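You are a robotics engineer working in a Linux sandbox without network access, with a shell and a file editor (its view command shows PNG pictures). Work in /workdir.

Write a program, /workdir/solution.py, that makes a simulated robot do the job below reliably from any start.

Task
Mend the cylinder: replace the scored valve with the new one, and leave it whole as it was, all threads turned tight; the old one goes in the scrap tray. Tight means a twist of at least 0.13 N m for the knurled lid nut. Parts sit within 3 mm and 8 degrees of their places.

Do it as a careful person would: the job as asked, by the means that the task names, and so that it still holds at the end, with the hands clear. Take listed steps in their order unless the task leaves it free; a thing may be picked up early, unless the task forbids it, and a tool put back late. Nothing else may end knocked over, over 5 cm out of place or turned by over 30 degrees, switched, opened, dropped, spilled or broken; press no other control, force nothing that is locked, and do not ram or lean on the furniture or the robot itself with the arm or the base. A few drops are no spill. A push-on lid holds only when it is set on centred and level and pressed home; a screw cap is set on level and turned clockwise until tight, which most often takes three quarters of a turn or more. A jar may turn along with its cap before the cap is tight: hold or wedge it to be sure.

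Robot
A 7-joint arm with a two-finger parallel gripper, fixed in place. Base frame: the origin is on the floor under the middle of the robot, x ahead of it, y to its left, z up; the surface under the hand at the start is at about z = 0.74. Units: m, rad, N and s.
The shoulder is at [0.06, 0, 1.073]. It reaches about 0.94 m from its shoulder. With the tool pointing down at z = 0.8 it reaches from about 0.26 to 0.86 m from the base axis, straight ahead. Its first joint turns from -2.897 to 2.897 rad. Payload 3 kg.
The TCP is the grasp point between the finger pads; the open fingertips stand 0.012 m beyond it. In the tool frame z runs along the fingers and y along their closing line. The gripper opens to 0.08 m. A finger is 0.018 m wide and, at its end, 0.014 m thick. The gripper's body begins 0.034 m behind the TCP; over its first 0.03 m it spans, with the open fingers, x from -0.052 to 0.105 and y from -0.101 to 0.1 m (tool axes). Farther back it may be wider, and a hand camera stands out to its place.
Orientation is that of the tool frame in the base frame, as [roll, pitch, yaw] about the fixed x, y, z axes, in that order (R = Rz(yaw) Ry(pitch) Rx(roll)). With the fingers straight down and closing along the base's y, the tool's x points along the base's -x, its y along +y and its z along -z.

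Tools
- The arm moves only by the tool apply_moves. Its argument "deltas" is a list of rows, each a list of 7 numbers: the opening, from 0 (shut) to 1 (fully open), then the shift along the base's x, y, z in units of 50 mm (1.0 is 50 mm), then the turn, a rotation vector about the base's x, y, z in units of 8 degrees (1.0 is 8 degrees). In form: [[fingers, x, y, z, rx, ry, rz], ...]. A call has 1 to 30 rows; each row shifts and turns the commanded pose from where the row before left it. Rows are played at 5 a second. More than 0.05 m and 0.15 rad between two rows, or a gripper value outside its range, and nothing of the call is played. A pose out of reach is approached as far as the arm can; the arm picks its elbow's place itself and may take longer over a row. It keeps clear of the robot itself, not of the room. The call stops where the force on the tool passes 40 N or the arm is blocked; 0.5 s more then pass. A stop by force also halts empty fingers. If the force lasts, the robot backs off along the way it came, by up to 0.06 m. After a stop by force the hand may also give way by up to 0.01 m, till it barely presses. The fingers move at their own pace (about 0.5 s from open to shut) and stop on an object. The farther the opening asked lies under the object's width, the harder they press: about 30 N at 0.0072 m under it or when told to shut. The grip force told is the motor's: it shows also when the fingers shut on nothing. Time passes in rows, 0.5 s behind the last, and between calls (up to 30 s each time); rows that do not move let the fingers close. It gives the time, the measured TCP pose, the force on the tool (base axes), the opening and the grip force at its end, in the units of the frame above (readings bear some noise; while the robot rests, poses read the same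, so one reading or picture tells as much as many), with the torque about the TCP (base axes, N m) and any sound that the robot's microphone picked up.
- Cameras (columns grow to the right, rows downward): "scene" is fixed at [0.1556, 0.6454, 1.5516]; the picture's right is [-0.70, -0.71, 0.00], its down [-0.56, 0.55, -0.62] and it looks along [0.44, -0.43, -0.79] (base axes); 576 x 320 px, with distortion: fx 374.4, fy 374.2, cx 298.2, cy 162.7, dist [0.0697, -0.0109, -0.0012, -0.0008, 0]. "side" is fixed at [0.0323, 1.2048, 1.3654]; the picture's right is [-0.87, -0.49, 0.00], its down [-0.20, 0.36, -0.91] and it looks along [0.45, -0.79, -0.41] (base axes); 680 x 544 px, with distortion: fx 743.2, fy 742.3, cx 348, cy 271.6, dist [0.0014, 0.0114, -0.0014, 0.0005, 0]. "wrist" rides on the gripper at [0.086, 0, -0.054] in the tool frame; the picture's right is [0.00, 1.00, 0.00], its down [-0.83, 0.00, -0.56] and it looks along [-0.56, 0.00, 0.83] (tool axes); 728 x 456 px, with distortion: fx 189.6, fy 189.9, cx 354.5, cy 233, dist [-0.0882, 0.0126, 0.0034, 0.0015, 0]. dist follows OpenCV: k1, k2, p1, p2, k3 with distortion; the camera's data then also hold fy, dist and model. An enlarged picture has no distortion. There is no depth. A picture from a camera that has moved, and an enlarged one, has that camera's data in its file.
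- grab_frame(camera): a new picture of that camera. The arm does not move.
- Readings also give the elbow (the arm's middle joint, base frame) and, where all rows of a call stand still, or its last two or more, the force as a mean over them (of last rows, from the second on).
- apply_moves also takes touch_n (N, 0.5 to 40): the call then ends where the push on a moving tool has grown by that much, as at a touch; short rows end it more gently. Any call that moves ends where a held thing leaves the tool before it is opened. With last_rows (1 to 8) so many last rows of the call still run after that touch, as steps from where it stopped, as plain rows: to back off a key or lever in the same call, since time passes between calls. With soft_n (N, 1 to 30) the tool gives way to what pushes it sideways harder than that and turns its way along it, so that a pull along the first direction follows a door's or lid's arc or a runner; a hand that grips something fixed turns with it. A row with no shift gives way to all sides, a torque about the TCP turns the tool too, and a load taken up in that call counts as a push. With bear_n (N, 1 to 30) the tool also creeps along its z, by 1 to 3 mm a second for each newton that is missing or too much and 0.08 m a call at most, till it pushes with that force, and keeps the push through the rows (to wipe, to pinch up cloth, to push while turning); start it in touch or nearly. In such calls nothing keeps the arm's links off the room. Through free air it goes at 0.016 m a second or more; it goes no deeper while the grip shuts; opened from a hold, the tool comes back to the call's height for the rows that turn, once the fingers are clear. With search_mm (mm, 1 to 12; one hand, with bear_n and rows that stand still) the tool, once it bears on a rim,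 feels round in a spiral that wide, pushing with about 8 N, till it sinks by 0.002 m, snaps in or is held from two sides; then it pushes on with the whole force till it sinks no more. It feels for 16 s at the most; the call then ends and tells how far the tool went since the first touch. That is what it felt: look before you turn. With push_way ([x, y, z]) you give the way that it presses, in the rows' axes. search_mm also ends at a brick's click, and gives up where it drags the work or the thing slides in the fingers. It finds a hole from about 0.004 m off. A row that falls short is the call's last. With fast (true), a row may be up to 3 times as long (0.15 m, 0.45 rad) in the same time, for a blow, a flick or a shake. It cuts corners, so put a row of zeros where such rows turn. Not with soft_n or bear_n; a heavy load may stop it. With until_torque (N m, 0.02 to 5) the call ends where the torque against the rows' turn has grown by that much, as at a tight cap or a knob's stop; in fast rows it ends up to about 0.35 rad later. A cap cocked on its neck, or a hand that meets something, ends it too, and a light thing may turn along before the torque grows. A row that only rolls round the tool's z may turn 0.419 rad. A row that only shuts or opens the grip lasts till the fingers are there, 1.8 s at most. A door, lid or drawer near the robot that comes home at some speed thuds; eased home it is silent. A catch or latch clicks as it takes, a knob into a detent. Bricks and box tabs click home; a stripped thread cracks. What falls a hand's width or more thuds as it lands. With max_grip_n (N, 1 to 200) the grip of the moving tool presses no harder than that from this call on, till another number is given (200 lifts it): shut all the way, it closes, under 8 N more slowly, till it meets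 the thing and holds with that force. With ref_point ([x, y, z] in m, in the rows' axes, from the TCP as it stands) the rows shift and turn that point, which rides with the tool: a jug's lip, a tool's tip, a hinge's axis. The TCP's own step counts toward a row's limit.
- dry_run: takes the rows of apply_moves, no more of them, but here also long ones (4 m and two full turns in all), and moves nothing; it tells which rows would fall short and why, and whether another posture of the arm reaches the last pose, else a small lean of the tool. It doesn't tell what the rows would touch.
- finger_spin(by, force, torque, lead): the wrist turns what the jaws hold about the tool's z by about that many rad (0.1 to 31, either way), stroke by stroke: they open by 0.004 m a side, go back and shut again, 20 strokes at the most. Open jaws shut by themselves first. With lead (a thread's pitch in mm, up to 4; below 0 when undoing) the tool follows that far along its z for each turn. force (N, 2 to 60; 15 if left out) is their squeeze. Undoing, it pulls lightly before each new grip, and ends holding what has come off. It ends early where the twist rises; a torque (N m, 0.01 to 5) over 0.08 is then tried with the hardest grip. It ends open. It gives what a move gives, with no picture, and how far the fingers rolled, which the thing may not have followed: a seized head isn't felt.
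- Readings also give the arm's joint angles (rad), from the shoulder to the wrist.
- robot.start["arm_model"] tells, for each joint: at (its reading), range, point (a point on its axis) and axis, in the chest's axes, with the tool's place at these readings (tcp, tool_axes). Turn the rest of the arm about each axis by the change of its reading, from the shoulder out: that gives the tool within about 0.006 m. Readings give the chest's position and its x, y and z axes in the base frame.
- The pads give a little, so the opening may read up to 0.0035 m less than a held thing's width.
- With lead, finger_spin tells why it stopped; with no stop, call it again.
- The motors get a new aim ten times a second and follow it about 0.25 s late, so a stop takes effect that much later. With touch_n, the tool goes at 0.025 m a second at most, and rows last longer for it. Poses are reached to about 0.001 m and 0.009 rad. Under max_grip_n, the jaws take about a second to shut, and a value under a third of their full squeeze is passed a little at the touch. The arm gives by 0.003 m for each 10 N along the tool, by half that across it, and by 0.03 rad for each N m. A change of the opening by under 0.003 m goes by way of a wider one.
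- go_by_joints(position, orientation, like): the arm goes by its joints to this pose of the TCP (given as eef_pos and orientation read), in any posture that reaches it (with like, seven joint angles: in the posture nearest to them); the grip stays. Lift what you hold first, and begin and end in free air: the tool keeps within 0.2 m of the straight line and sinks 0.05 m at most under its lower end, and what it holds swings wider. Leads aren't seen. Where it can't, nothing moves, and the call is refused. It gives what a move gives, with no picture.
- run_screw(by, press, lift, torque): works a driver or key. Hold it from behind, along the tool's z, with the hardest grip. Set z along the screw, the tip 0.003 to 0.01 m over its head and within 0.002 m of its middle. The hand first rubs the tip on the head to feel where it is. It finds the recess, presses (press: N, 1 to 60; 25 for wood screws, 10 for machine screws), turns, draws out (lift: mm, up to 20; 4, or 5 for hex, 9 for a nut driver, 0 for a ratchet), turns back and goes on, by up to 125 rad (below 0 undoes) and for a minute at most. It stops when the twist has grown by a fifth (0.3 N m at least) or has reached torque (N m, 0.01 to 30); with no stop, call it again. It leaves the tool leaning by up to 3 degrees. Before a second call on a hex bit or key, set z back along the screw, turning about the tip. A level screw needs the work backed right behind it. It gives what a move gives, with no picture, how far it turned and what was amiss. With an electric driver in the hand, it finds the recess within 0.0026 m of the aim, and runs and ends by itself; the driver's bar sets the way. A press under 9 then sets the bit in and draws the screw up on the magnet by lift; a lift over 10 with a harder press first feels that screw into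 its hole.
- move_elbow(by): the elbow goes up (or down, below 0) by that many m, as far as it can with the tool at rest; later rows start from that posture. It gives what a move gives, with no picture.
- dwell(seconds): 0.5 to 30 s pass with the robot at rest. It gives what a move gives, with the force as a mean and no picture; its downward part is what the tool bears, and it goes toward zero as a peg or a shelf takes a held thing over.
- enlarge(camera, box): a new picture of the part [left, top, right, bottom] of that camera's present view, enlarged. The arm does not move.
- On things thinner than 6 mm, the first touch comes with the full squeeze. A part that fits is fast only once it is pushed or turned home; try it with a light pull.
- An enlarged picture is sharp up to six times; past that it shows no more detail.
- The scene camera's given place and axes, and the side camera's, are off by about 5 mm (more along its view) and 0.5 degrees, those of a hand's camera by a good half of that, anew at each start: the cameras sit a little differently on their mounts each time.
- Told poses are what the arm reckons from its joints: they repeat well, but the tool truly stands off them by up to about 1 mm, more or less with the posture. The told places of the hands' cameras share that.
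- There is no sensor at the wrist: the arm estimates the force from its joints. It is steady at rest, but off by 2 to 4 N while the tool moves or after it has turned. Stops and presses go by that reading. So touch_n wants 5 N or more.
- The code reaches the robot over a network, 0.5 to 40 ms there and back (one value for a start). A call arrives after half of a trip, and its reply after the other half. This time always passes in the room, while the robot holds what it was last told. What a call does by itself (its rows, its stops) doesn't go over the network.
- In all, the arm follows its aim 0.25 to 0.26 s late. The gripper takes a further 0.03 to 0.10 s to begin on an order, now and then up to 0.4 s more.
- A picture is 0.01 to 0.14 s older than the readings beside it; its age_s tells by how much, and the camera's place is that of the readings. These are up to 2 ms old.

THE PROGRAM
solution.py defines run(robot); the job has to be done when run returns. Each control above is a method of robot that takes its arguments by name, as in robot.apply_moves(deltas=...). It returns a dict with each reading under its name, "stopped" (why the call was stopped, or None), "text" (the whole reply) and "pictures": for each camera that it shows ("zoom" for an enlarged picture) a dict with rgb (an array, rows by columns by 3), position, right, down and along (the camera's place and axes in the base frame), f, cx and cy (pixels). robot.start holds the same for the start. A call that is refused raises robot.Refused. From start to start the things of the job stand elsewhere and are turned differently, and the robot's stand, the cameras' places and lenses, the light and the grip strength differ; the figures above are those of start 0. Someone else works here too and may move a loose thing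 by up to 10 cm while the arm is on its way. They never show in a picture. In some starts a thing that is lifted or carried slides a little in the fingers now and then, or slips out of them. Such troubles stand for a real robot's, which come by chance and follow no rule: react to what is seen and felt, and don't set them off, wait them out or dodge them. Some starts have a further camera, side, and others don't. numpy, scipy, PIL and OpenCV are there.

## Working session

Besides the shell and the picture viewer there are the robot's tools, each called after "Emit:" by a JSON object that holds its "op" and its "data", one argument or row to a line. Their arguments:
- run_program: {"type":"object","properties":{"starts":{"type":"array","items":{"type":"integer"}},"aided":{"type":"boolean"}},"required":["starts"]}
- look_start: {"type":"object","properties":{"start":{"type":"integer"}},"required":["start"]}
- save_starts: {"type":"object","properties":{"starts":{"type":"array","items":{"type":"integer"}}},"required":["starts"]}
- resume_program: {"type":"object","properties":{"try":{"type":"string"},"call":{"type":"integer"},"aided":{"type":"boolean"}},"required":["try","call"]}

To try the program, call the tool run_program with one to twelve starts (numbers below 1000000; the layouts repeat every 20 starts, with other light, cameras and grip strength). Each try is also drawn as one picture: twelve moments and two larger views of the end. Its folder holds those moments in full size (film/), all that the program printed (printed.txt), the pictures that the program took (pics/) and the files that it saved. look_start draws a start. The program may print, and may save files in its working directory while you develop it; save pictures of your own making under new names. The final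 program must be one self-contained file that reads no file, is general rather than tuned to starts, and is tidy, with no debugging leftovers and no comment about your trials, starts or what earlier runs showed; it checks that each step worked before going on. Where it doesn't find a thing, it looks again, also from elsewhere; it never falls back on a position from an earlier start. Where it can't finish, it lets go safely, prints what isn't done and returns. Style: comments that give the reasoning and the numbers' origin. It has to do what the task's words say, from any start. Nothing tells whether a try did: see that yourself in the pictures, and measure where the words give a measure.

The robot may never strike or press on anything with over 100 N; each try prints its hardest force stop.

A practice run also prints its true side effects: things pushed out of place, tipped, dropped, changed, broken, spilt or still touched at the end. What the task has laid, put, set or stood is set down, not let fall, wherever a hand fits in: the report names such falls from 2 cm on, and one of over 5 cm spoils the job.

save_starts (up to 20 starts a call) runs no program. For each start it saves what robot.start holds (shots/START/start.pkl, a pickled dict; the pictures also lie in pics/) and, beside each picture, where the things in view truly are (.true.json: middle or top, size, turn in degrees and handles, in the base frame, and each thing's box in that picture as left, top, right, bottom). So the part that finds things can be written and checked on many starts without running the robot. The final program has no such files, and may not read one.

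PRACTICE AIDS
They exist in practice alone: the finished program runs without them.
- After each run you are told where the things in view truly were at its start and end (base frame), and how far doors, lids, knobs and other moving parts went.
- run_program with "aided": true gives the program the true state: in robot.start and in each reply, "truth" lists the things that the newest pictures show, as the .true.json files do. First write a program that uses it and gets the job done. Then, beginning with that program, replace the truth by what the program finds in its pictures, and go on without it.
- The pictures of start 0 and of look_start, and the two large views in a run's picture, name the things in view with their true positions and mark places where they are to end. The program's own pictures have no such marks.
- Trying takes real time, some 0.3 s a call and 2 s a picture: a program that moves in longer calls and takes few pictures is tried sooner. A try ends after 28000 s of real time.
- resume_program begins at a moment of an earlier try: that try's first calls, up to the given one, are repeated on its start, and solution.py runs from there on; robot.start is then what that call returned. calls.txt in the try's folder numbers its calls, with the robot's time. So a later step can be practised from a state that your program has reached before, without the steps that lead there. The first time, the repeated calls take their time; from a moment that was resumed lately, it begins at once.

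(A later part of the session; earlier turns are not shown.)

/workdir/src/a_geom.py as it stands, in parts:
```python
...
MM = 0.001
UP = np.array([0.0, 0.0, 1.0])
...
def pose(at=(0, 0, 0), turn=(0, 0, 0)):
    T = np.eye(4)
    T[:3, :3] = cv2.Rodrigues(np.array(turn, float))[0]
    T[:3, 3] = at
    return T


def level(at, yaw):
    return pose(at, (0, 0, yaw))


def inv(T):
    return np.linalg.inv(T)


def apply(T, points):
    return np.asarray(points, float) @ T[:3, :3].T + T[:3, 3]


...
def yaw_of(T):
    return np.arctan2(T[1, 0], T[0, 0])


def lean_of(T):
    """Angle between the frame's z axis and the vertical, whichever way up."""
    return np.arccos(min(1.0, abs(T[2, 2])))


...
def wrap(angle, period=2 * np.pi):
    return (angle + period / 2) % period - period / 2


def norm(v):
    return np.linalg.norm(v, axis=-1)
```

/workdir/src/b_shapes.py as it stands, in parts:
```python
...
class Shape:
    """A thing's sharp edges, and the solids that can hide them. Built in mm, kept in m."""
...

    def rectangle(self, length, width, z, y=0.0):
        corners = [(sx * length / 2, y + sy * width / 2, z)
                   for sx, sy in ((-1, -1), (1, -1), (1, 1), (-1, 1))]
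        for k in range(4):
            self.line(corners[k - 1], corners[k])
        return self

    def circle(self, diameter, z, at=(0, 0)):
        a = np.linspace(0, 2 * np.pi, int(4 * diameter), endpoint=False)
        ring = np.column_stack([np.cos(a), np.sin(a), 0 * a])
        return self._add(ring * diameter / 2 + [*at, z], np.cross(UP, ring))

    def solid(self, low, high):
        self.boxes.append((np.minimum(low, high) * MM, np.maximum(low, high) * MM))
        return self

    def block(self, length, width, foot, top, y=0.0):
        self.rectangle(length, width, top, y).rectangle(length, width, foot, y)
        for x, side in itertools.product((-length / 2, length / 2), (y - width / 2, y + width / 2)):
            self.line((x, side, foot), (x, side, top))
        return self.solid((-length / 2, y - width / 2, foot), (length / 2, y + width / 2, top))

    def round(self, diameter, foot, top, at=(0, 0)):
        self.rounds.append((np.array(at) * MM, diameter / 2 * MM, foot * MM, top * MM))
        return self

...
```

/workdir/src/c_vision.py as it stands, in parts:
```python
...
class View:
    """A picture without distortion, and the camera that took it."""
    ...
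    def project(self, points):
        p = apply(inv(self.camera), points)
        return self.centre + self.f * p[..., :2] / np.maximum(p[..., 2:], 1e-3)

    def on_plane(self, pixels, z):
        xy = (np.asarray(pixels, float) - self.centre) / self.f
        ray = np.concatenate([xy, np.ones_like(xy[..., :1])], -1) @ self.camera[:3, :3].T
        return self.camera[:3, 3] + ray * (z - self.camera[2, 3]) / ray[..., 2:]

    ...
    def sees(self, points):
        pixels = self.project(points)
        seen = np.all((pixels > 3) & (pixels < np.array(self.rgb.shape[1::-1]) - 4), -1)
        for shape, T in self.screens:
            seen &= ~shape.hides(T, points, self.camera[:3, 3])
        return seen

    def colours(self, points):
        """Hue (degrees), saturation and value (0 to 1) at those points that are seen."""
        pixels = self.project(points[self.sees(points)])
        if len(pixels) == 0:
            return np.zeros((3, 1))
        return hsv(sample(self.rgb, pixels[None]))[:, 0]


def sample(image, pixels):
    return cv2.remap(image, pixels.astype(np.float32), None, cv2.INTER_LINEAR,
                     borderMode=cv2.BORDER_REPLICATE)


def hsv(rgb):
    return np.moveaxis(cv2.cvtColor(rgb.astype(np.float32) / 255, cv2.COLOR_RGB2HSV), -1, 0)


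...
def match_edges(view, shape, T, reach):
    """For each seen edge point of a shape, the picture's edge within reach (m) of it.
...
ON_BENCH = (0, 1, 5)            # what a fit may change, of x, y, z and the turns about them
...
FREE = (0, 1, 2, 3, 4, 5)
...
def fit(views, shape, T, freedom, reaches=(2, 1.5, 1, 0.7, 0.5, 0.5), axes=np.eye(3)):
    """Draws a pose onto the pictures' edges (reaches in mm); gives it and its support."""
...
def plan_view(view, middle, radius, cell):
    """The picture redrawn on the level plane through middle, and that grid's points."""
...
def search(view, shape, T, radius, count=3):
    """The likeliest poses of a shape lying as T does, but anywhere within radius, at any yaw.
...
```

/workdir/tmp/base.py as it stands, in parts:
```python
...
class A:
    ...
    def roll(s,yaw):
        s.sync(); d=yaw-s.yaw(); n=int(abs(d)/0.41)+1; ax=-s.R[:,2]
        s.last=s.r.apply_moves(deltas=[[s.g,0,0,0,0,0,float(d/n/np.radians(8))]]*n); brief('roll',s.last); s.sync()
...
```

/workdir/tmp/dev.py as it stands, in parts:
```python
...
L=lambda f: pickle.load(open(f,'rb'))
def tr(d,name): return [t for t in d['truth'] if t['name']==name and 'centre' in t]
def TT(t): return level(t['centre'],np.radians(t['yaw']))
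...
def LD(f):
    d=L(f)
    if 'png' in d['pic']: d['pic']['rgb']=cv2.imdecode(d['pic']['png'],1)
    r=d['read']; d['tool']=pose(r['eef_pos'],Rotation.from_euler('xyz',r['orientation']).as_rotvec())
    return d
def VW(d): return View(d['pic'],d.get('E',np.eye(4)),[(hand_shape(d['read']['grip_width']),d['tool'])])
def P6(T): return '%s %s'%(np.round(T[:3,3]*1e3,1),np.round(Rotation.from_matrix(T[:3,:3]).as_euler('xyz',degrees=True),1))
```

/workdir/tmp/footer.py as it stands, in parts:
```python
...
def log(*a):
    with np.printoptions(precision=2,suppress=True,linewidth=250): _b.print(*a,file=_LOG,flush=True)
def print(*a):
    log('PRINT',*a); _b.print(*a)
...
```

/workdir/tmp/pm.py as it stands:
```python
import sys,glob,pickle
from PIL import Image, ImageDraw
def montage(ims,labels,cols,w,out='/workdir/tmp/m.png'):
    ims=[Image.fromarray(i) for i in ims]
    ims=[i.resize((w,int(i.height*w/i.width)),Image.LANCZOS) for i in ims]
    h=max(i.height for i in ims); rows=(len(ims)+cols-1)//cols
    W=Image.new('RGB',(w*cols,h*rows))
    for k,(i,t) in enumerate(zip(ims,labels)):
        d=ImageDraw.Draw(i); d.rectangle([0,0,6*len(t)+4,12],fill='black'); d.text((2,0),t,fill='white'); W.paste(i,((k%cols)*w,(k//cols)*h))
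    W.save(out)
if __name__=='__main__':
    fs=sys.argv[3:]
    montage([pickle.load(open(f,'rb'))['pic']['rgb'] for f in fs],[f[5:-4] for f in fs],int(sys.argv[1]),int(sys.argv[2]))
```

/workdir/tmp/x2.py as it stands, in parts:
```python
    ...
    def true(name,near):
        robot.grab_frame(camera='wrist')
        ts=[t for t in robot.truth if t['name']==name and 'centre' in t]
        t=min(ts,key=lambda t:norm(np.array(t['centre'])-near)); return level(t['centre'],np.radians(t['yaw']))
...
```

View /workdir/tmp/m.png

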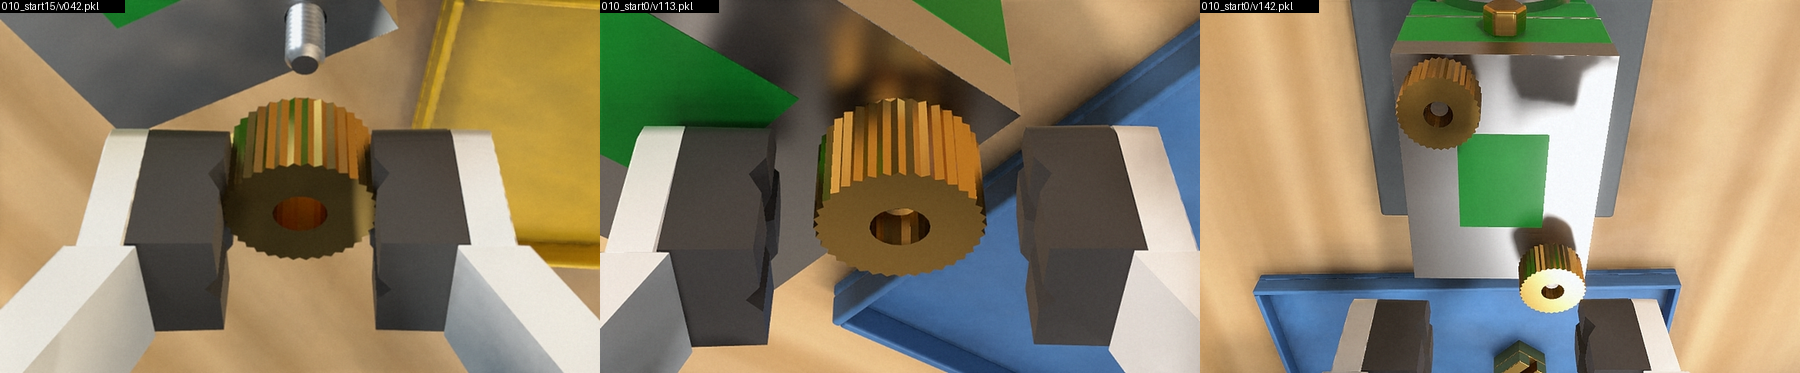

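```bash
cd /workdir; python - <<'EOF'
s=open('src/b_shapes.py').read()
s=s.replace('''    def rectangle(self, length, width, z, y=0.0):
        corners = [(sx * length / 2, y + sy * width / 2, z)''','''    def rectangle(self, length, width, z, y=0.0, x=0.0):
        corners = [(x + sx * length / 2, y + sy * width / 2, z)''')
s+='''
    def skin(self, spacing):
        """Points all over the boxes, at most about spacing (m) apart."""
        points = []
        for low, high in self.boxes:
            counts = np.clip((high - low) / spacing + 2, 2, 16).astype(int)
            grid = np.array(list(itertools.product(*map(np.linspace, low, high, counts))))
            points.append(grid[np.any((grid == low) | (grid == high), 1)])
        return np.vstack(points)
'''
open('src/b_shapes.py','w').write(s)
EOF
cat > src/b_zparts.py <<'EOF'


# Sizes in mm, measured on the parts. Each part's frame is at its middle with x along the
# cylinder's axis; the cylinder's own frame is at the middle of the face that the valve is on.
STUDS = ((-29, -15), (29, 15))
PORT_FACE = 0.062               # above the bench
LID_TOP = 0.026                 # above the port face
STUD_TOP = 0.036


def nut_shape():
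    """A knurled ring on a narrower collar; the knurl is taken at its mean diameter."""
    shape = Shape((19, 19, 13), symmetry=0.01).round(18.6, -3.62, 6.5).round(12.4, -6.5, -3.62)
    shape.circle(18.6, 6.5).circle(18.6, -3.62).circle(12.4, -6.5)
    return shape.circle(6.6, 6.5).circle(6.6, -6.5)


def lid_shape():
    shape = Shape((76, 54, 8)).block(76, 54, -4, 4).rectangle(32, 24, 4)
    for stud in STUDS:
        shape.circle(6.8, 4, stud)
    return shape


def chest_shape():
    shape = Shape((76, 54, 18)).block(76, 54, -9, 9).rectangle(40, 34, 9)
    for stud in STUDS:
        shape.circle(7, 9, stud)
    return shape


def valve_shape():
    """A base and two cheeks; the chest's rod lies in the groove between them."""
    shape = Shape((24, 22, 15)).block(24, 22, -7.5, -0.5)
    return shape.block(24, 7.8, -0.5, 7.5, -7.1).block(24, 7.8, -0.5, 7.5, 7.1)


def whole_shape():
    """What shows of the cylinder while it is together."""
    shape = Shape((76, 54, 39), face=LID_TOP).block(76, 54, 18, 26).rectangle(32, 24, 26)
    shape.solid((-38, -27, 0), (38, 27, 26)).rectangle(76, 54, 0)
    for stud in STUDS:
        shape.round(18.6, 28.9, 39, stud).circle(6.6, 39, stud)
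    return shape


def body_shape():
    """The stripped cylinder: port face, three ports and studs; then what is under them."""
    shape = Shape((76, 54, 36), face=0).rectangle(76, 54, 0).rectangle(4.5, 14, 0)
    shape.rectangle(2.5, 14, 0, x=-7).rectangle(2.5, 14, 0, x=7)
    for stud in STUDS:
        shape.round(6, 0, 35, stud).circle(4, 36, stud)
    for x, y, top in ((38, 27, 0), (45, 22, -3), (78, 6, -16), (31, 28, -40), (75, 55, -46)):
        shape.solid((-x, -y, -62), (x, y, top))     # block, end covers, rod, foot, base plate
    return shape


def tray_shape(length, width):
    """The frame is on the floor, which like the rim is 4 thick."""
    shape = Shape((length, width, 13)).rectangle(length, width, 9).rectangle(length, width, -4)
    shape.rectangle(length - 8, width - 8, 9)
    x, y = length / 2, width / 2
    for side in (-1, 1):
        shape.solid((side * x, -y, -4), (side * (x - 4), y, 9))
        shape.solid((-x, side * y, -4), (x, side * (y - 4), 9))
    return shape.solid((-x, -y, -4), (x, y, 0))


WHOLE, BODY = whole_shape(), body_shape()
SCRAP_TRAY, PARTS_TRAY = tray_shape(130, 110), tray_shape(240, 230)
BENCH = Shape().solid((-2000, -2000, -1000), (2000, 2000, 0))
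CARD = Shape().solid((-215, -150, -100), (215, 0, 300))     # A3; the frame is at its foot
CARD_LEAN = np.radians(26)
EOF
cat > tmp/t3.py <<'EOF'
exec(open('tmp/dev.py').read())
def blobs(view, middle, radius):
    cell=2*MM
    plan,grid=plan_view(view,middle,radius,cell)
    d=norm(np.log(plan+20.0)-np.log(cv2.medianBlur(plan,27)+20.0)).astype(np.float32)
    d=cv2.GaussianBlur(d,(0,0),3)
    xx,yy,xy=(ndimage.gaussian_filter(d,2.5,o) for o in ((0,2),(2,0),(1,1)))
    r=(-(xx+yy)/2-np.hypot((xx-yy)/2,xy))*100
    r*=ndimage.binary_erosion(view.sees(grid),iterations=3)
    pk=(r==ndimage.maximum_filter(r,9))&(r>0.12)
    return grid[pk],r[pk],plan,np.argwhere(pk)
ims=[];lb=[]
for f in sorted(glob.glob('runs/008_start*/v*_survey.pkl')):
    d=LD(f); v=VW(d); l=tr(d,'valve chest lid')[0]; c=np.r_[l['centre'][:2],.75]
    P,r,plan,ij=blobs(v,c,.42); V=np.array(tr(d,'new valve')[0]['centre']); k=norm(P-V).argmin()
    o='%s n %d valve d %.0f r %.2f rank %d'%(f[9:16],len(r),norm(P-V)[k]*1e3,r[k],(r>r[k]).sum())
    for (j,i),x in zip(ij,r): cv2.circle(plan,(int(i),int(j)),int(4+x*10),(255,0,255),1)
    ims.append(plan); lb.append(f[9:16])
    for sh,nm in ((SCRAP_TRAY,'scrap tray'),(PARTS_TRAY,'shallow blue tray')):
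        t0=time.time()
        for g in search(v,sh,level(c-UP*.006,0),.4):
            T,s=fit([v],sh,g,ON_BENCH,(6,4,3,2,2)); h=np.median(v.colours(apply(T,sh.points*[.7,.7,0])),1)
            o+=' | %.0f s%.2f h%.0f %.2f'%(norm(T[:2,3]-tr(d,nm)[0]['centre'][:2])*1e3,s,h[0],h[1])
    print(o)
montage(ims,lb,4,420)
EOF
python tmp/t3.py
```

```text
start1/ n 96 valve d 8 r 1.97 rank 1 | 8 s0.55 h46 0.84 | 290 s0.53 h72 0.12 | 190 s0.43 h120 0.52 | 2 s0.67 h211 0.56 | 229 s0.45 h36 0.41 | 397 s0.41 h42 0.11
start10 n 109 valve d 5 r 2.16 rank 0 | 8 s0.66 h42 0.87 | 328 s0.45 h38 0.27 | 232 s0.53 h80 0.28 | 9 s0.69 h209 0.50 | 438 s0.57 h39 0.23 | 544 s0.44 h36 0.26
start11 n 104 valve d 8 r 1.87 rank 2 | 2 s0.74 h43 0.82 | 344 s0.60 h39 0.20 | 238 s0.42 h108 0.50 | 5 s0.66 h212 0.55 | 656 s0.50 h33 0.16 | 459 s0.51 h31 0.18
start14 n 106 valve d 8 r 0.50 rank 39 | 5 s0.59 h45 0.84 | 299 s0.59 h60 0.11 | 192 s0.46 h121 0.51 | 3 s0.68 h213 0.56 | 235 s0.39 h34 0.41 | 232 s0.50 h34 0.46
start18 n 103 valve d 2 r 1.27 rank 16 | 6 s0.70 h43 0.86 | 235 s0.49 h35 0.28 | 200 s0.39 h119 0.17 | 7 s0.70 h212 0.56 | 253 s0.39 h34 0.47 | 250 s0.38 h35 0.38
start19 n 103 valve d 3 r 1.24 rank 7 | 2 s0.63 h43 0.85 | 292 s0.48 h37 0.17 | 202 s0.41 h127 0.23 | 4 s0.63 h214 0.58 | 241 s0.45 h33 0.45 | 296 s0.32 h30 0.47
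start2/ n 102 valve d 6 r 2.29 rank 1 | 4 s0.73 h43 0.85 | 274 s0.53 h47 0.19 | 193 s0.39 h87 0.26 | 6 s0.69 h212 0.54 | 258 s0.39 h33 0.46 | 337 s0.55 h32 0.46
start3/ n 104 valve d 1 r 2.00 rank 1 | 3 s0.73 h44 0.83 | 319 s0.58 h60 0.15 | 172 s0.45 h123 0.25 | 11 s0.69 h211 0.53 | 471 s0.42 h34 0.14 | 222 s0.37 h42 0.47
start4/ n 119 valve d 5 r 1.23 rank 11 | 4 s0.71 h49 0.69 | 242 s0.40 h51 0.15 | 223 s0.44 h119 0.40 | 5 s0.71 h212 0.54 | 252 s0.38 h36 0.40 | 438 s0.26 h39 0.41
start5/ n 108 valve d 8 r 0.67 rank 29 | 3 s0.74 h42 0.85 | 349 s0.63 h90 0.09 | 231 s0.40 h60 0.52 | 1 s0.68 h213 0.53 | 477 s0.47 h33 0.09 | 414 s0.33 h33 0.48
start6/ n 95 valve d 10 r 1.26 rank 13 | 2 s0.62 h52 0.78 | 298 s0.53 h187 0.16 | 237 s0.39 h199 0.26 | 4 s0.66 h213 0.64 | 252 s0.24 h45 0.29 | 249 s0.35 h46 0.24
start9/ n 101 valve d 9 r 2.86 rank 0 | 8 s0.64 h44 0.75 | 336 s0.56 h39 0.21 | 180 s0.40 h45 0.52 | 4 s0.68 h211 0.49 | 235 s0.41 h32 0.47 | 407 s0.48 h32 0.19
```

View /workdir/tmp/m.png

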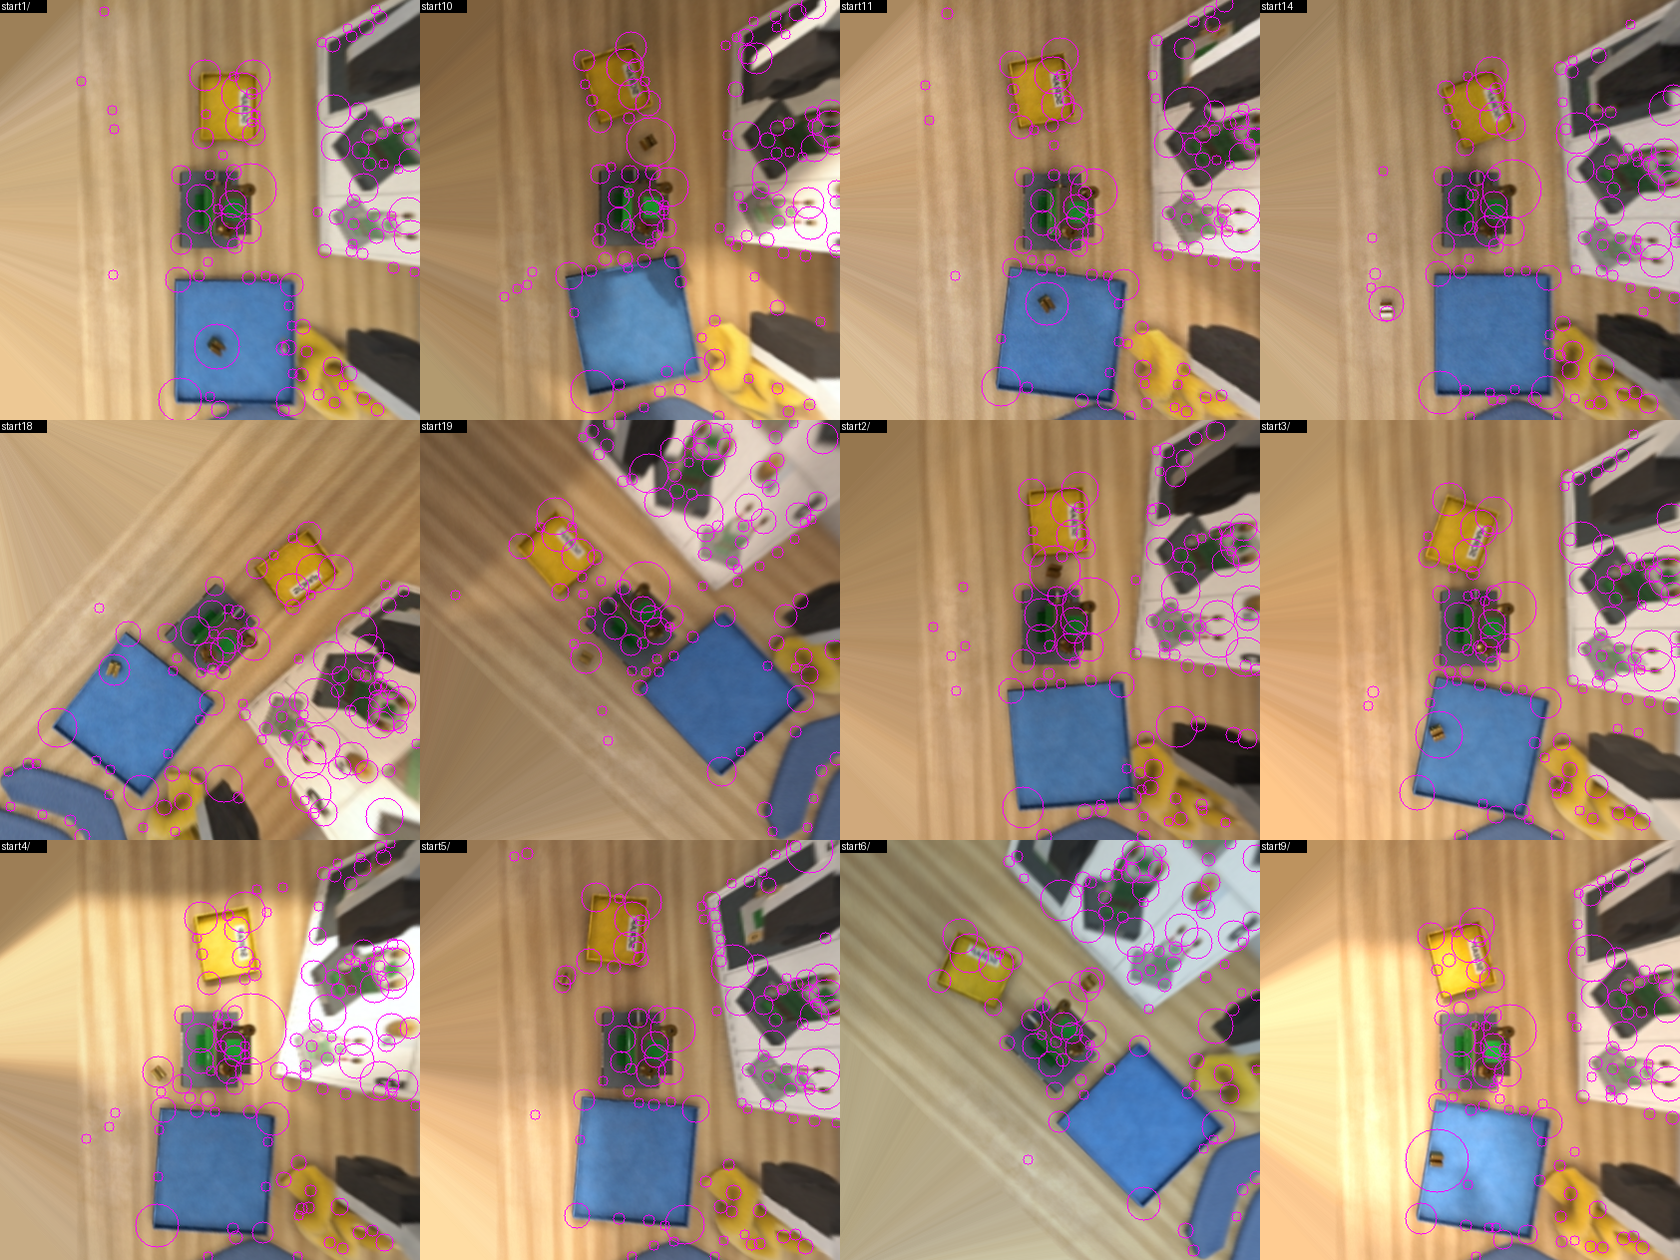

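```bash
cd /workdir; cat > tmp/t3.py <<'EOF'
exec(open('tmp/dev.py').read())
def blobs(view, middle, radius):
    plan,grid=plan_view(view,middle,radius,2*MM)
    im=cv2.GaussianBlur(np.log(plan+np.float32(20)),(0,0),1)
    ring=[(round(15*np.cos(a)),round(15*np.sin(a))) for a in np.radians(np.arange(0,360,6))]
    d=np.min([norm(im-np.roll(im,o,(0,1))) for o in ring],0)
    r=cv2.GaussianBlur(d*view.sees(grid),(0,0),3)
    pk=(r==ndimage.maximum_filter(r,11))&(r>0.05)
    return grid[pk],r[pk],plan,np.argwhere(pk)
def card(view,C):
    along=np.arange(-.45,.45,.01); best=(0.1,None)
    for yaw,back in itertools.product(np.radians(np.arange(-24,25,1)),np.arange(.1,.3,.003)):
        T=C@level((0,-back,-PORT_FACE),yaw)
        P=apply(T,[[(x,y,0) for x in along] for y in (.006,-.006)])
        rgb=np.log(sample(view.rgb,view.project(P))+20.); warm=rgb[...,0]-rgb[...,2]
        step=np.clip(warm[0]-warm[1],-.3,.3)*view.sees(P).all(0)
        sc=ndimage.uniform_filter1d(step,42,mode='constant')
        if sc.max()>best[0]: best=sc.max(),T@pose((along[sc.argmax()],0,0))
    return best
ims=[];lb=[]
for f in sorted(glob.glob('runs/008_start*/v*_survey.pkl')):
    d=LD(f); v=VW(d); l=tr(d,'valve chest lid')[0]; c=np.r_[l['centre'][:2],.75]; C=level(np.r_[c[:2],.802],np.radians(l['yaw']+180))
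    sc,K=card(v,C); lf=tr(d,'valve chest leaflet')
    v.screens+=[(CARD,K@pose(turn=(CARD_LEAN,0,0))),(WHOLE,C)]
    P,r,plan,ij=blobs(v,c,.42); V=np.array(tr(d,'new valve')[0]['centre']); k=norm(P-V).argmin()
    o='%s n %d valve d %.0f r %.2f rank %d'%(f[9:16],len(r),norm(P-V)[k]*1e3,r[k],(r>r[k]).sum())
    for (j,i),x in zip(ij,r): cv2.circle(plan,(int(i),int(j)),int(4+x*40),(255,0,255),1)
    ims.append(plan); lb.append(f[9:16])
    print(o,'card %.2f'%sc,P6(inv(K)@TT(lf[0])) if lf else P6(inv(C)@K))
montage(ims,lb,6,280)
EOF
time python tmp/t3.py
```

```text
start1/ n 56 valve d 8 r 1.15 rank 0 card 0.30 [-120.  -226.9  -62. ] [ 0.  0. -1.]
start10 n 70 valve d 7 r 0.84 rank 0 card 0.29 [-149.9 -207.2  -62. ] [0. 0. 2.]
start11 n 66 valve d 8 r 1.10 rank 0 card 0.28 [-140.  -211.6  -62. ] [ 0.  0. -1.]
start14 n 57 valve d 14 r 0.53 rank 0 card 0.27 [ -4.6 -95.1 133. ] [  0.   0. 180.]
start18 n 70 valve d 5 r 0.60 rank 0 card 0.28 [  6.8 -96.7 133. ] [   0.    0. -180.]
start19 n 63 valve d 4 r 0.47 rank 1 card 0.29 [ -1.7 -96.3 133. ] [  0.   0. 180.]
start2/ n 73 valve d 6 r 0.68 rank 0 card 0.30 [  8.2 -94.1 133. ] [  0.   0. 180.]
start3/ n 63 valve d 2 r 0.75 rank 0 card 0.29 [ -0.7 -96.6 133. ] [  0.   0. 180.]
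start4/ n 75 valve d 4 r 0.52 rank 0 card 0.30 [ -0.6 -95.3 133. ] [  0.   0. 180.]
start5/ n 70 valve d 3 r 0.40 rank 0 card 0.30 [  0.8 -89.6 133. ] [  0.   0. 180.]
start6/ n 72 valve d 6 r 0.58 rank 0 card 0.28 [ -0.6 -91.  133. ] [   0.    0. -180.]
start9/ n 64 valve d 10 r 1.14 rank 0 card 0.30 [-110.  -221.1  -62. ] [ 0.  0. -1.]
real	0m15.395s
user	0m15.205s
sys	0m0.327s
```

```bash
cd /workdir; cat > tmp/t4.py <<'EOF'
exec(open('tmp/dev.py').read())
import re
LID,CHEST,VALVE=lid_shape(),chest_shape(),valve_shape()
ims=[];lb=[]
for s in (0,3,13,15,17,18):
    ln=[l for l in open('runs/009_start%d/log.txt'%s) if l.startswith('CAL')][1]
    g=[np.array(x.split(),float) for x in re.findall(r'\[([^\]]*)\]',ln)[:4]]; C=level(g[2]*MM,np.radians(g[3][2]))
    for f in sorted(glob.glob('runs/009_start%d/v*.pkl'%s))[8:]:
        d=L(f)
        if d['tag'] not in('look','transfer>release>look','transfer>pick>look') or norm(d['read']['eef_pos'][:2]-C[:2,3])>.01: continue
        d=LD(f); v=VW(d); on=''
        for nm,sh,z in (('valve chest lid',LID,22),('green valve chest',CHEST,9),('new valve',VALVE,7.5),('scored valve',VALVE,7.5)):
            if any(norm(t['centre'][:2]-C[:2,3])<.01 for t in tr(d,nm)): v.screens.append((sh,C@pose((0,0,z*MM)))); on+=nm[-3]
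        T,sup=fit([v],BODY,C@level((.0007,.0007,0),.01),ON_BENCH)
        print(s,f[-7:-4],on.ljust(3),P6(inv(C)@T),round(sup,2),len(match_edges(v,BODY,T,.00045)[3]),round(match_edges(v,BODY,T,.00045)[3].mean(),2))
EOF
python tmp/t4.py
```

```text
0 091 le  [-0.7  0.7  0. ] [ 0.   0.  -0.2] 0.81 105 0.81
0 126 el  [0.1 0.3 0. ] [0.  0.  0.1] 0.81 98 0.81
0 166 l   [-0.4  0.7  0. ] [ 0.   0.  -0.2] 0.95 224 0.95
0 198     [-0.3  0.8  0. ] [ 0.   0.  -0.1] 0.91 427 0.91
0 200     [-0.2  0.8  0. ] [ 0.   0.  -0.1] 0.95 322 0.95
0 239 l   [-0.3  0.7  0. ] [ 0.   0.  -0.2] 0.9 249 0.9
0 277 el  [-0.   0.7  0. ] [0. 0. 0.] 0.82 137 0.82
0 310 lel [-0.5  1.   0. ] [ 0.   0.  -0.1] 0.87 105 0.87
0 385 lel [-0.1  0.7  0. ] [0. 0. 0.] 0.84 94 0.84
3 076 le  [0.1 0.5 0. ] [0.  0.  0.2] 0.79 75 0.79
3 108 el  [0.4 0.4 0. ] [0.  0.  0.3] 0.88 96 0.88
3 148 l   [0.2 0.5 0. ] [0.  0.  0.1] 0.89 222 0.89
3 176     [-0.2  0.6  0. ] [0.  0.  0.1] 0.89 427 0.89
3 178     [0.  0.5 0. ] [0.  0.  0.1] 0.9 315 0.9
3 217 l   [-0.1  0.4  0. ] [0.  0.  0.1] 0.88 231 0.88
3 256 el  [0.  0.5 0. ] [0.  0.  0.2] 0.75 123 0.75
3 295 lel [0.  0.4 0. ] [0.  0.  0.1] 0.76 104 0.76
13 087 le  [-0.2 -0.1  0. ] [ 0.  0. -0.] 0.85 104 0.85
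13 127 el  [-0.8  0.3  0. ] [ 0.   0.  -0.1] 0.77 137 0.77
13 164 l   [-0.4  0.3  0. ] [0. 0. 0.] 0.94 216 0.94
13 201     [-0.5  0.2  0. ] [ 0.   0.  -0.1] 0.93 425 0.93
13 203     [-0.4  0.2  0. ] [0.  0.  0.1] 0.96 317 0.96
13 275 e   [-0.  -0.2  0. ] [0. 0. 0.] 0.82 136 0.82
13 311 le  [ 0. -0.  0.] [ 0.   0.  -0.1] 0.79 104 0.79
13 386 le  [-1.1 -0.4  0. ] [0.  0.  0.4] 0.84 95 0.84
15 091 le  [0.1 0.4 0. ] [0.  0.  0.1] 0.77 75 0.77
15 125 el  [-0.5  0.5  0. ] [ 0.   0.  -0.2] 0.76 137 0.76
15 155 l   [0.4 0.4 0. ] [0. 0. 0.] 0.9 220 0.9
15 186     [-0.1  0.5  0. ] [0.  0.  0.1] 0.89 422 0.89
15 188     [0.  0.5 0. ] [ 0.   0.  -0.1] 0.95 317 0.95
15 218 l   [0.1 0.2 0. ] [ 0.  0. -0.] 0.9 227 0.9
15 254 el  [0.2 0.3 0. ] [0.  0.  0.1] 0.85 96 0.85
15 293 lel [0.2 0.5 0. ] [ 0.  0. -0.] 0.66 64 0.78
15 365 lel [-0.8 -0.7  0. ] [ 0.   0.  -0.1] 0.76 96 0.76
17 092 le  [-0.   0.3  0. ] [ 0.   0.  -0.1] 0.81 104 0.81
17 132 el  [0.1 0.4 0. ] [0.  0.  0.2] 0.82 116 0.82
17 167 l   [-0.2  0.6  0. ] [ 0.   0.  -0.1] 0.91 217 0.91
17 197     [0.1 0.4 0. ] [0. 0. 0.] 0.92 427 0.92
17 199     [0.2 0.5 0. ] [0. 0. 0.] 0.95 318 0.95
17 229 l   [0.  0.3 0. ] [ 0.  0. -0.] 0.93 219 0.93
17 268 el  [-0.5  0.5  0. ] [0. 0. 0.] 0.69 137 0.69
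17 304 lel [-0.4  0.3  0. ] [ 0.  0. -0.] 0.74 104 0.74
17 382 lel [2.6 0.2 0. ] [0.  0.  0.6] 0.23 41 0.41
18 086 le  [0.3 0.2 0. ] [0.  0.  0.2] 0.74 64 0.87
18 112 el  [0.1 0.4 0. ] [0.  0.  0.3] 0.88 115 0.88
18 149 l   [0.1 0.3 0. ] [0.  0.  0.2] 0.92 215 0.92
18 185     [0.1 0.5 0. ] [0.  0.  0.3] 0.91 427 0.91
18 187     [0.3 0.6 0. ] [0.  0.  0.3] 0.96 321 0.96
18 226 l   [0.3 0.5 0. ] [0.  0.  0.2] 0.93 230 0.93
18 266 el  [-0.4  0.5  0. ] [0.  0.  0.2] 0.79 136 0.79
18 303 lel [0.3 0.3 0. ] [0.  0.  0.1] 0.77 64 0.9
18 372 lel [0.3 0.1 0. ] [0.  0.  0.2] 0.51 44 0.86
```

```bash
cd /workdir; cat > tmp/t4.py <<'EOF'
exec(open('tmp/dev.py').read())
VALVE=valve_shape(); ims=[];lb=[]
fs=sorted(glob.glob('runs/008_start*/v*_valve.pkl'))+[f for f in sorted(glob.glob('runs/009_start*/v1[4-9]*.pkl')) if L(f)['tag'] in('transfer>release>look','transfer>pick>look')]
for f in fs:
    d=LD(f); nm='new valve' if '008' in f else 'scored valve'
    if not tr(d,nm): continue
    T=TT(tr(d,nm)[0]); v=VW(d)
    if nm[0]=='s' and norm(T[:2,3]-d['tool'][:2,3])>.01: continue
    T,s=max([fit([v],VALVE,g,FREE) for g in search(v,VALVE,T,.015)],key=lambda x:x[1])
    h=v.colours(apply(T,VALVE.points*.75)); print(f[9:17],nm[:3],round(s,2),'lean %.1f'%np.degrees(lean_of(T)),np.percentile(h[0],[25,50,75]),np.percentile(h[1],[25,50,75]),np.percentile(h[2],[25,50,75]))
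    c=v.project(T[:3,3]).astype(int); ims.append(v.rgb[max(c[1]-130,0):c[1]+130,c[0]-130:c[0]+130]); lb.append(f[9:17])
for f in sorted(glob.glob('runs/008_start*/v*_scenecyl.pkl')):
    d=LD(f); v=View(d['pic']); l=tr(d,'valve chest lid')[0]; C=level(np.array(l['centre'])+[.015,.01,-.022],0)
    print(f[9:16],[(np.round((T[:2,3]-l['centre'][:2])*1e3).tolist(),round(float(np.degrees(wrap(yaw_of(T)-np.radians(l['yaw']),np.pi)))),round(float(s),2)) for T,s in [fit([v],WHOLE,g,ON_BENCH) for g in search(v,WHOLE,C,.04)]])
for s in range(20):
    st=L('shots/%d/start.pkl'%s); v=View(st['pictures']['scene']); h,sa,va=hsv(v.rgb)
    lab,n=ndimage.label(ndimage.binary_dilation((abs(h-125)<40)&(sa>.45)&(va>.1),iterations=2)); sz=np.bincount(lab.ravel())[1:]
    j=json.load(open('shots/%d/pics/000_scene.true.json'%s)); j=j if isinstance(j,list) else j.get('things',j.get('truth')); c=[t for t in j if t['name']=='valve chest lid'][0]['centre']
    print(s,[(int(sz[k]),int(norm(v.on_plane(np.argwhere(lab==k+1).mean(0)[::-1],.81)[:2]-c[:2])*1e3)) for k in np.argsort(-sz)[:3]],st['eef_pos'],end=' ; ')
montage(ims,lb,8,220)
EOF
python tmp/t4.py
```

```text
start1/v new 0.86 lean 1.2 [36.86 37.81 85.89] [0.33 0.69 0.72] [0.29 0.38 0.41]
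start10/ new 0.89 lean 2.3 [32.73 33.33 35.08] [0.8  0.82 0.85] [0.3  0.31 0.42]
start11/ new 0.87 lean 1.1 [34.83 36.   54.24] [0.38 0.69 0.7 ] [0.29 0.43 0.47]
start14/ new 0.92 lean 1.1 [33.44 35.25 36.2 ] [0.67 0.69 0.76] [0.34 0.45 0.5 ]
start18/ new 0.89 lean 0.8 [34.86 35.85 37.41] [0.68 0.71 0.75] [0.4  0.44 0.52]
start19/ new 0.82 lean 1.1 [34.14 35.09 36.16] [0.71 0.74 0.78] [0.32 0.36 0.45]
start2/v new 0.86 lean 0.4 [30.46 31.34 31.87] [0.82 0.85 0.88] [0.29 0.3  0.32]
start3/v new 0.87 lean 3.2 [32.95 33.85 35.48] [0.68 0.73 0.86] [0.53 0.57 0.63]
start4/v new 0.93 lean 2.3 [34.41 35.14 36.  ] [0.7  0.73 0.77] [0.38 0.4  0.49]
start5/v new 0.92 lean 0.6 [31.57 33.13 34.15] [0.76 0.79 0.87] [0.33 0.35 0.47]
start6/v new 0.84 lean 0.6 [36.43 41.18 42.69] [0.63 0.65 0.84] [0.3  0.33 0.37]
start9/v new 0.86 lean 0.5 [32.24 33.08 33.98] [0.73 0.76 0.79] [0.33 0.39 0.42]
start0/v sco 0.91 lean 1.3 [24.   30.   33.33] [0.21 0.26 0.35] [0.09 0.12 0.18]
start0/v sco 0.97 lean 1.2 [26.67 30.   33.  ] [0.19 0.23 0.5 ] [0.09 0.19 0.25]
start13/ sco 0.9 lean 1.4 [15.   26.19 40.  ] [0.06 0.13 0.2 ] [0.11 0.14 0.22]
start13/ sco 0.94 lean 2.8 [20.   27.96 35.  ] [0.13 0.18 0.44] [0.1  0.2  0.28]
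start15/ sco 0.88 lean 3.8 [ 30.    40.   201.82] [0.06 0.1  0.16] [0.08 0.11 0.16]
start15/ sco 0.96 lean 1.2 [30.   34.74 42.37] [0.05 0.11 0.42] [0.1  0.18 0.24]
start17/ sco 0.89 lean 1.0 [16.27 21.18 25.71] [0.2  0.25 0.31] [0.13 0.17 0.25]
start17/ sco 0.95 lean 1.6 [20. 24. 30.] [0.23 0.27 0.54] [0.13 0.24 0.33]
start18/ sco 0.89 lean 1.5 [24.   30.   34.29] [0.14 0.2  0.27] [0.11 0.15 0.22]
start18/ sco 0.96 lean 1.5 [26.67 30.   32.73] [0.2  0.24 0.57] [0.1  0.18 0.24]
start3/v sco 0.9 lean 1.7 [25.71 27.69 30.  ] [0.23 0.29 0.33] [0.15 0.18 0.26]
start3/v sco 0.96 lean 1.3 [26.67 28.42 31.76] [0.24 0.28 0.52] [0.16 0.27 0.36]
start1/ [([3.0, 5.0], 0, 0.85)]
start10 [([2.0, 3.0], 0, 0.78), ([0.0, -19.0], 0, 0.42), ([55.0, -20.0], -3, 0.2)]
start11 [([12.0, 7.0], 0, 0.84), ([-22.0, 39.0], -28, 0.16)]
start14 [([4.0, -5.0], 0, 0.8), ([45.0, -8.0], 6, 0.14)]
start18 [([-6.0, 5.0], 0, 0.74), ([54.0, -25.0], -8, 0.26), ([25.0, 33.0], -10, 0.19)]
start19 [([-11.0, 4.0], 0, 0.91), ([-12.0, 26.0], 0, 0.27)]
start2/ [([11.0, -10.0], 0, 0.91), ([-4.0, 7.0], 1, 0.51)]
start3/ [([1.0, 11.0], 0, 0.83), ([55.0, -27.0], -7, 0.11)]
start4/ [([2.0, 9.0], 0, 0.82), ([54.0, -32.0], -11, 0.14)]
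start5/ [([-9.0, -0.0], 0, 0.76), ([32.0, -11.0], 0, 0.16), ([52.0, 21.0], 0, 0.16)]
start6/ [([1.0, -2.0], 0, 0.83), ([25.0, 37.0], -1, 0.33), ([-20.0, 42.0], 88, 0.32)]
start9/ [([6.0, -9.0], 0, 0.88), ([-4.0, 45.0], 2, 0.32), ([53.0, 49.0], 15, 0.13)]
0 [(500, 42), (191, 11), (102, 528)] [0.4816, -0.1336, 1.0313] ; 1 [(489, 38), (167, 17), (90, 584)] [0.4893, -0.0401, 1.0782] ; 2 [(657, 25), (253, 33), (105, 590)] [0.1906, 0.3309, 1.0532] ; 3 [(397, 33), (166, 26), (135, 314)] [0.1426, 0.4755, 1.1207] ; 4 [(522, 29), (248, 419), (199, 361)] [0.4137, 0.3006, 1.0692] ; 5 [(555, 42), (246, 14), (164, 479)] [0.3518, 0.4353, 1.0932] ; 6 [(619, 32), (289, 13), (133, 504)] [0.1919, -0.4313, 1.0226] ; 7 [(558, 45), (166, 365), (157, 17)] [0.3118, 0.3549, 1.1164] ; 8 [(901, 32), (204, 36), (134, 659)] [0.3365, 0.4168, 1.0788] ; 9 [(382, 22), (192, 23), (131, 529)] [0.3866, -0.0993, 1.0395] ; 10 [(378, 38), (290, 270), (197, 430)] [0.3479, 0.4384, 1.0685] ; 11 [(635, 26), (208, 489), (182, 358)] [0.3148, 0.4062, 1.1075] ; 12 [(769, 33), (234, 21), (142, 566)] [0.4156, 0.186, 1.0868] ; 13 [(634, 54), (189, 21), (183, 279)] [0.4469, 0.1829, 1.1243] ; 14 [(403, 30), (184, 20), (120, 481)] [0.4263, -0.044, 1.0238] ; 15 [(558, 36), (209, 11), (164, 243)] [0.4117, -0.1566, 1.1175] ; 16 [(953, 44), (220, 20), (134, 626)] [0.3812, 0.0761, 1.0956] ; 17 [(459, 35), (183, 10), (66, 355)] [0.3524, 0.3495, 1.0334] ; 18 [(364, 235), (291, 38), (240, 403)] [0.0223, 0.4342, 1.1238] ; 19 [(922, 43), (240, 17), (155, 563)] [0.471, 0.1209, 1.0488] ; 
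```

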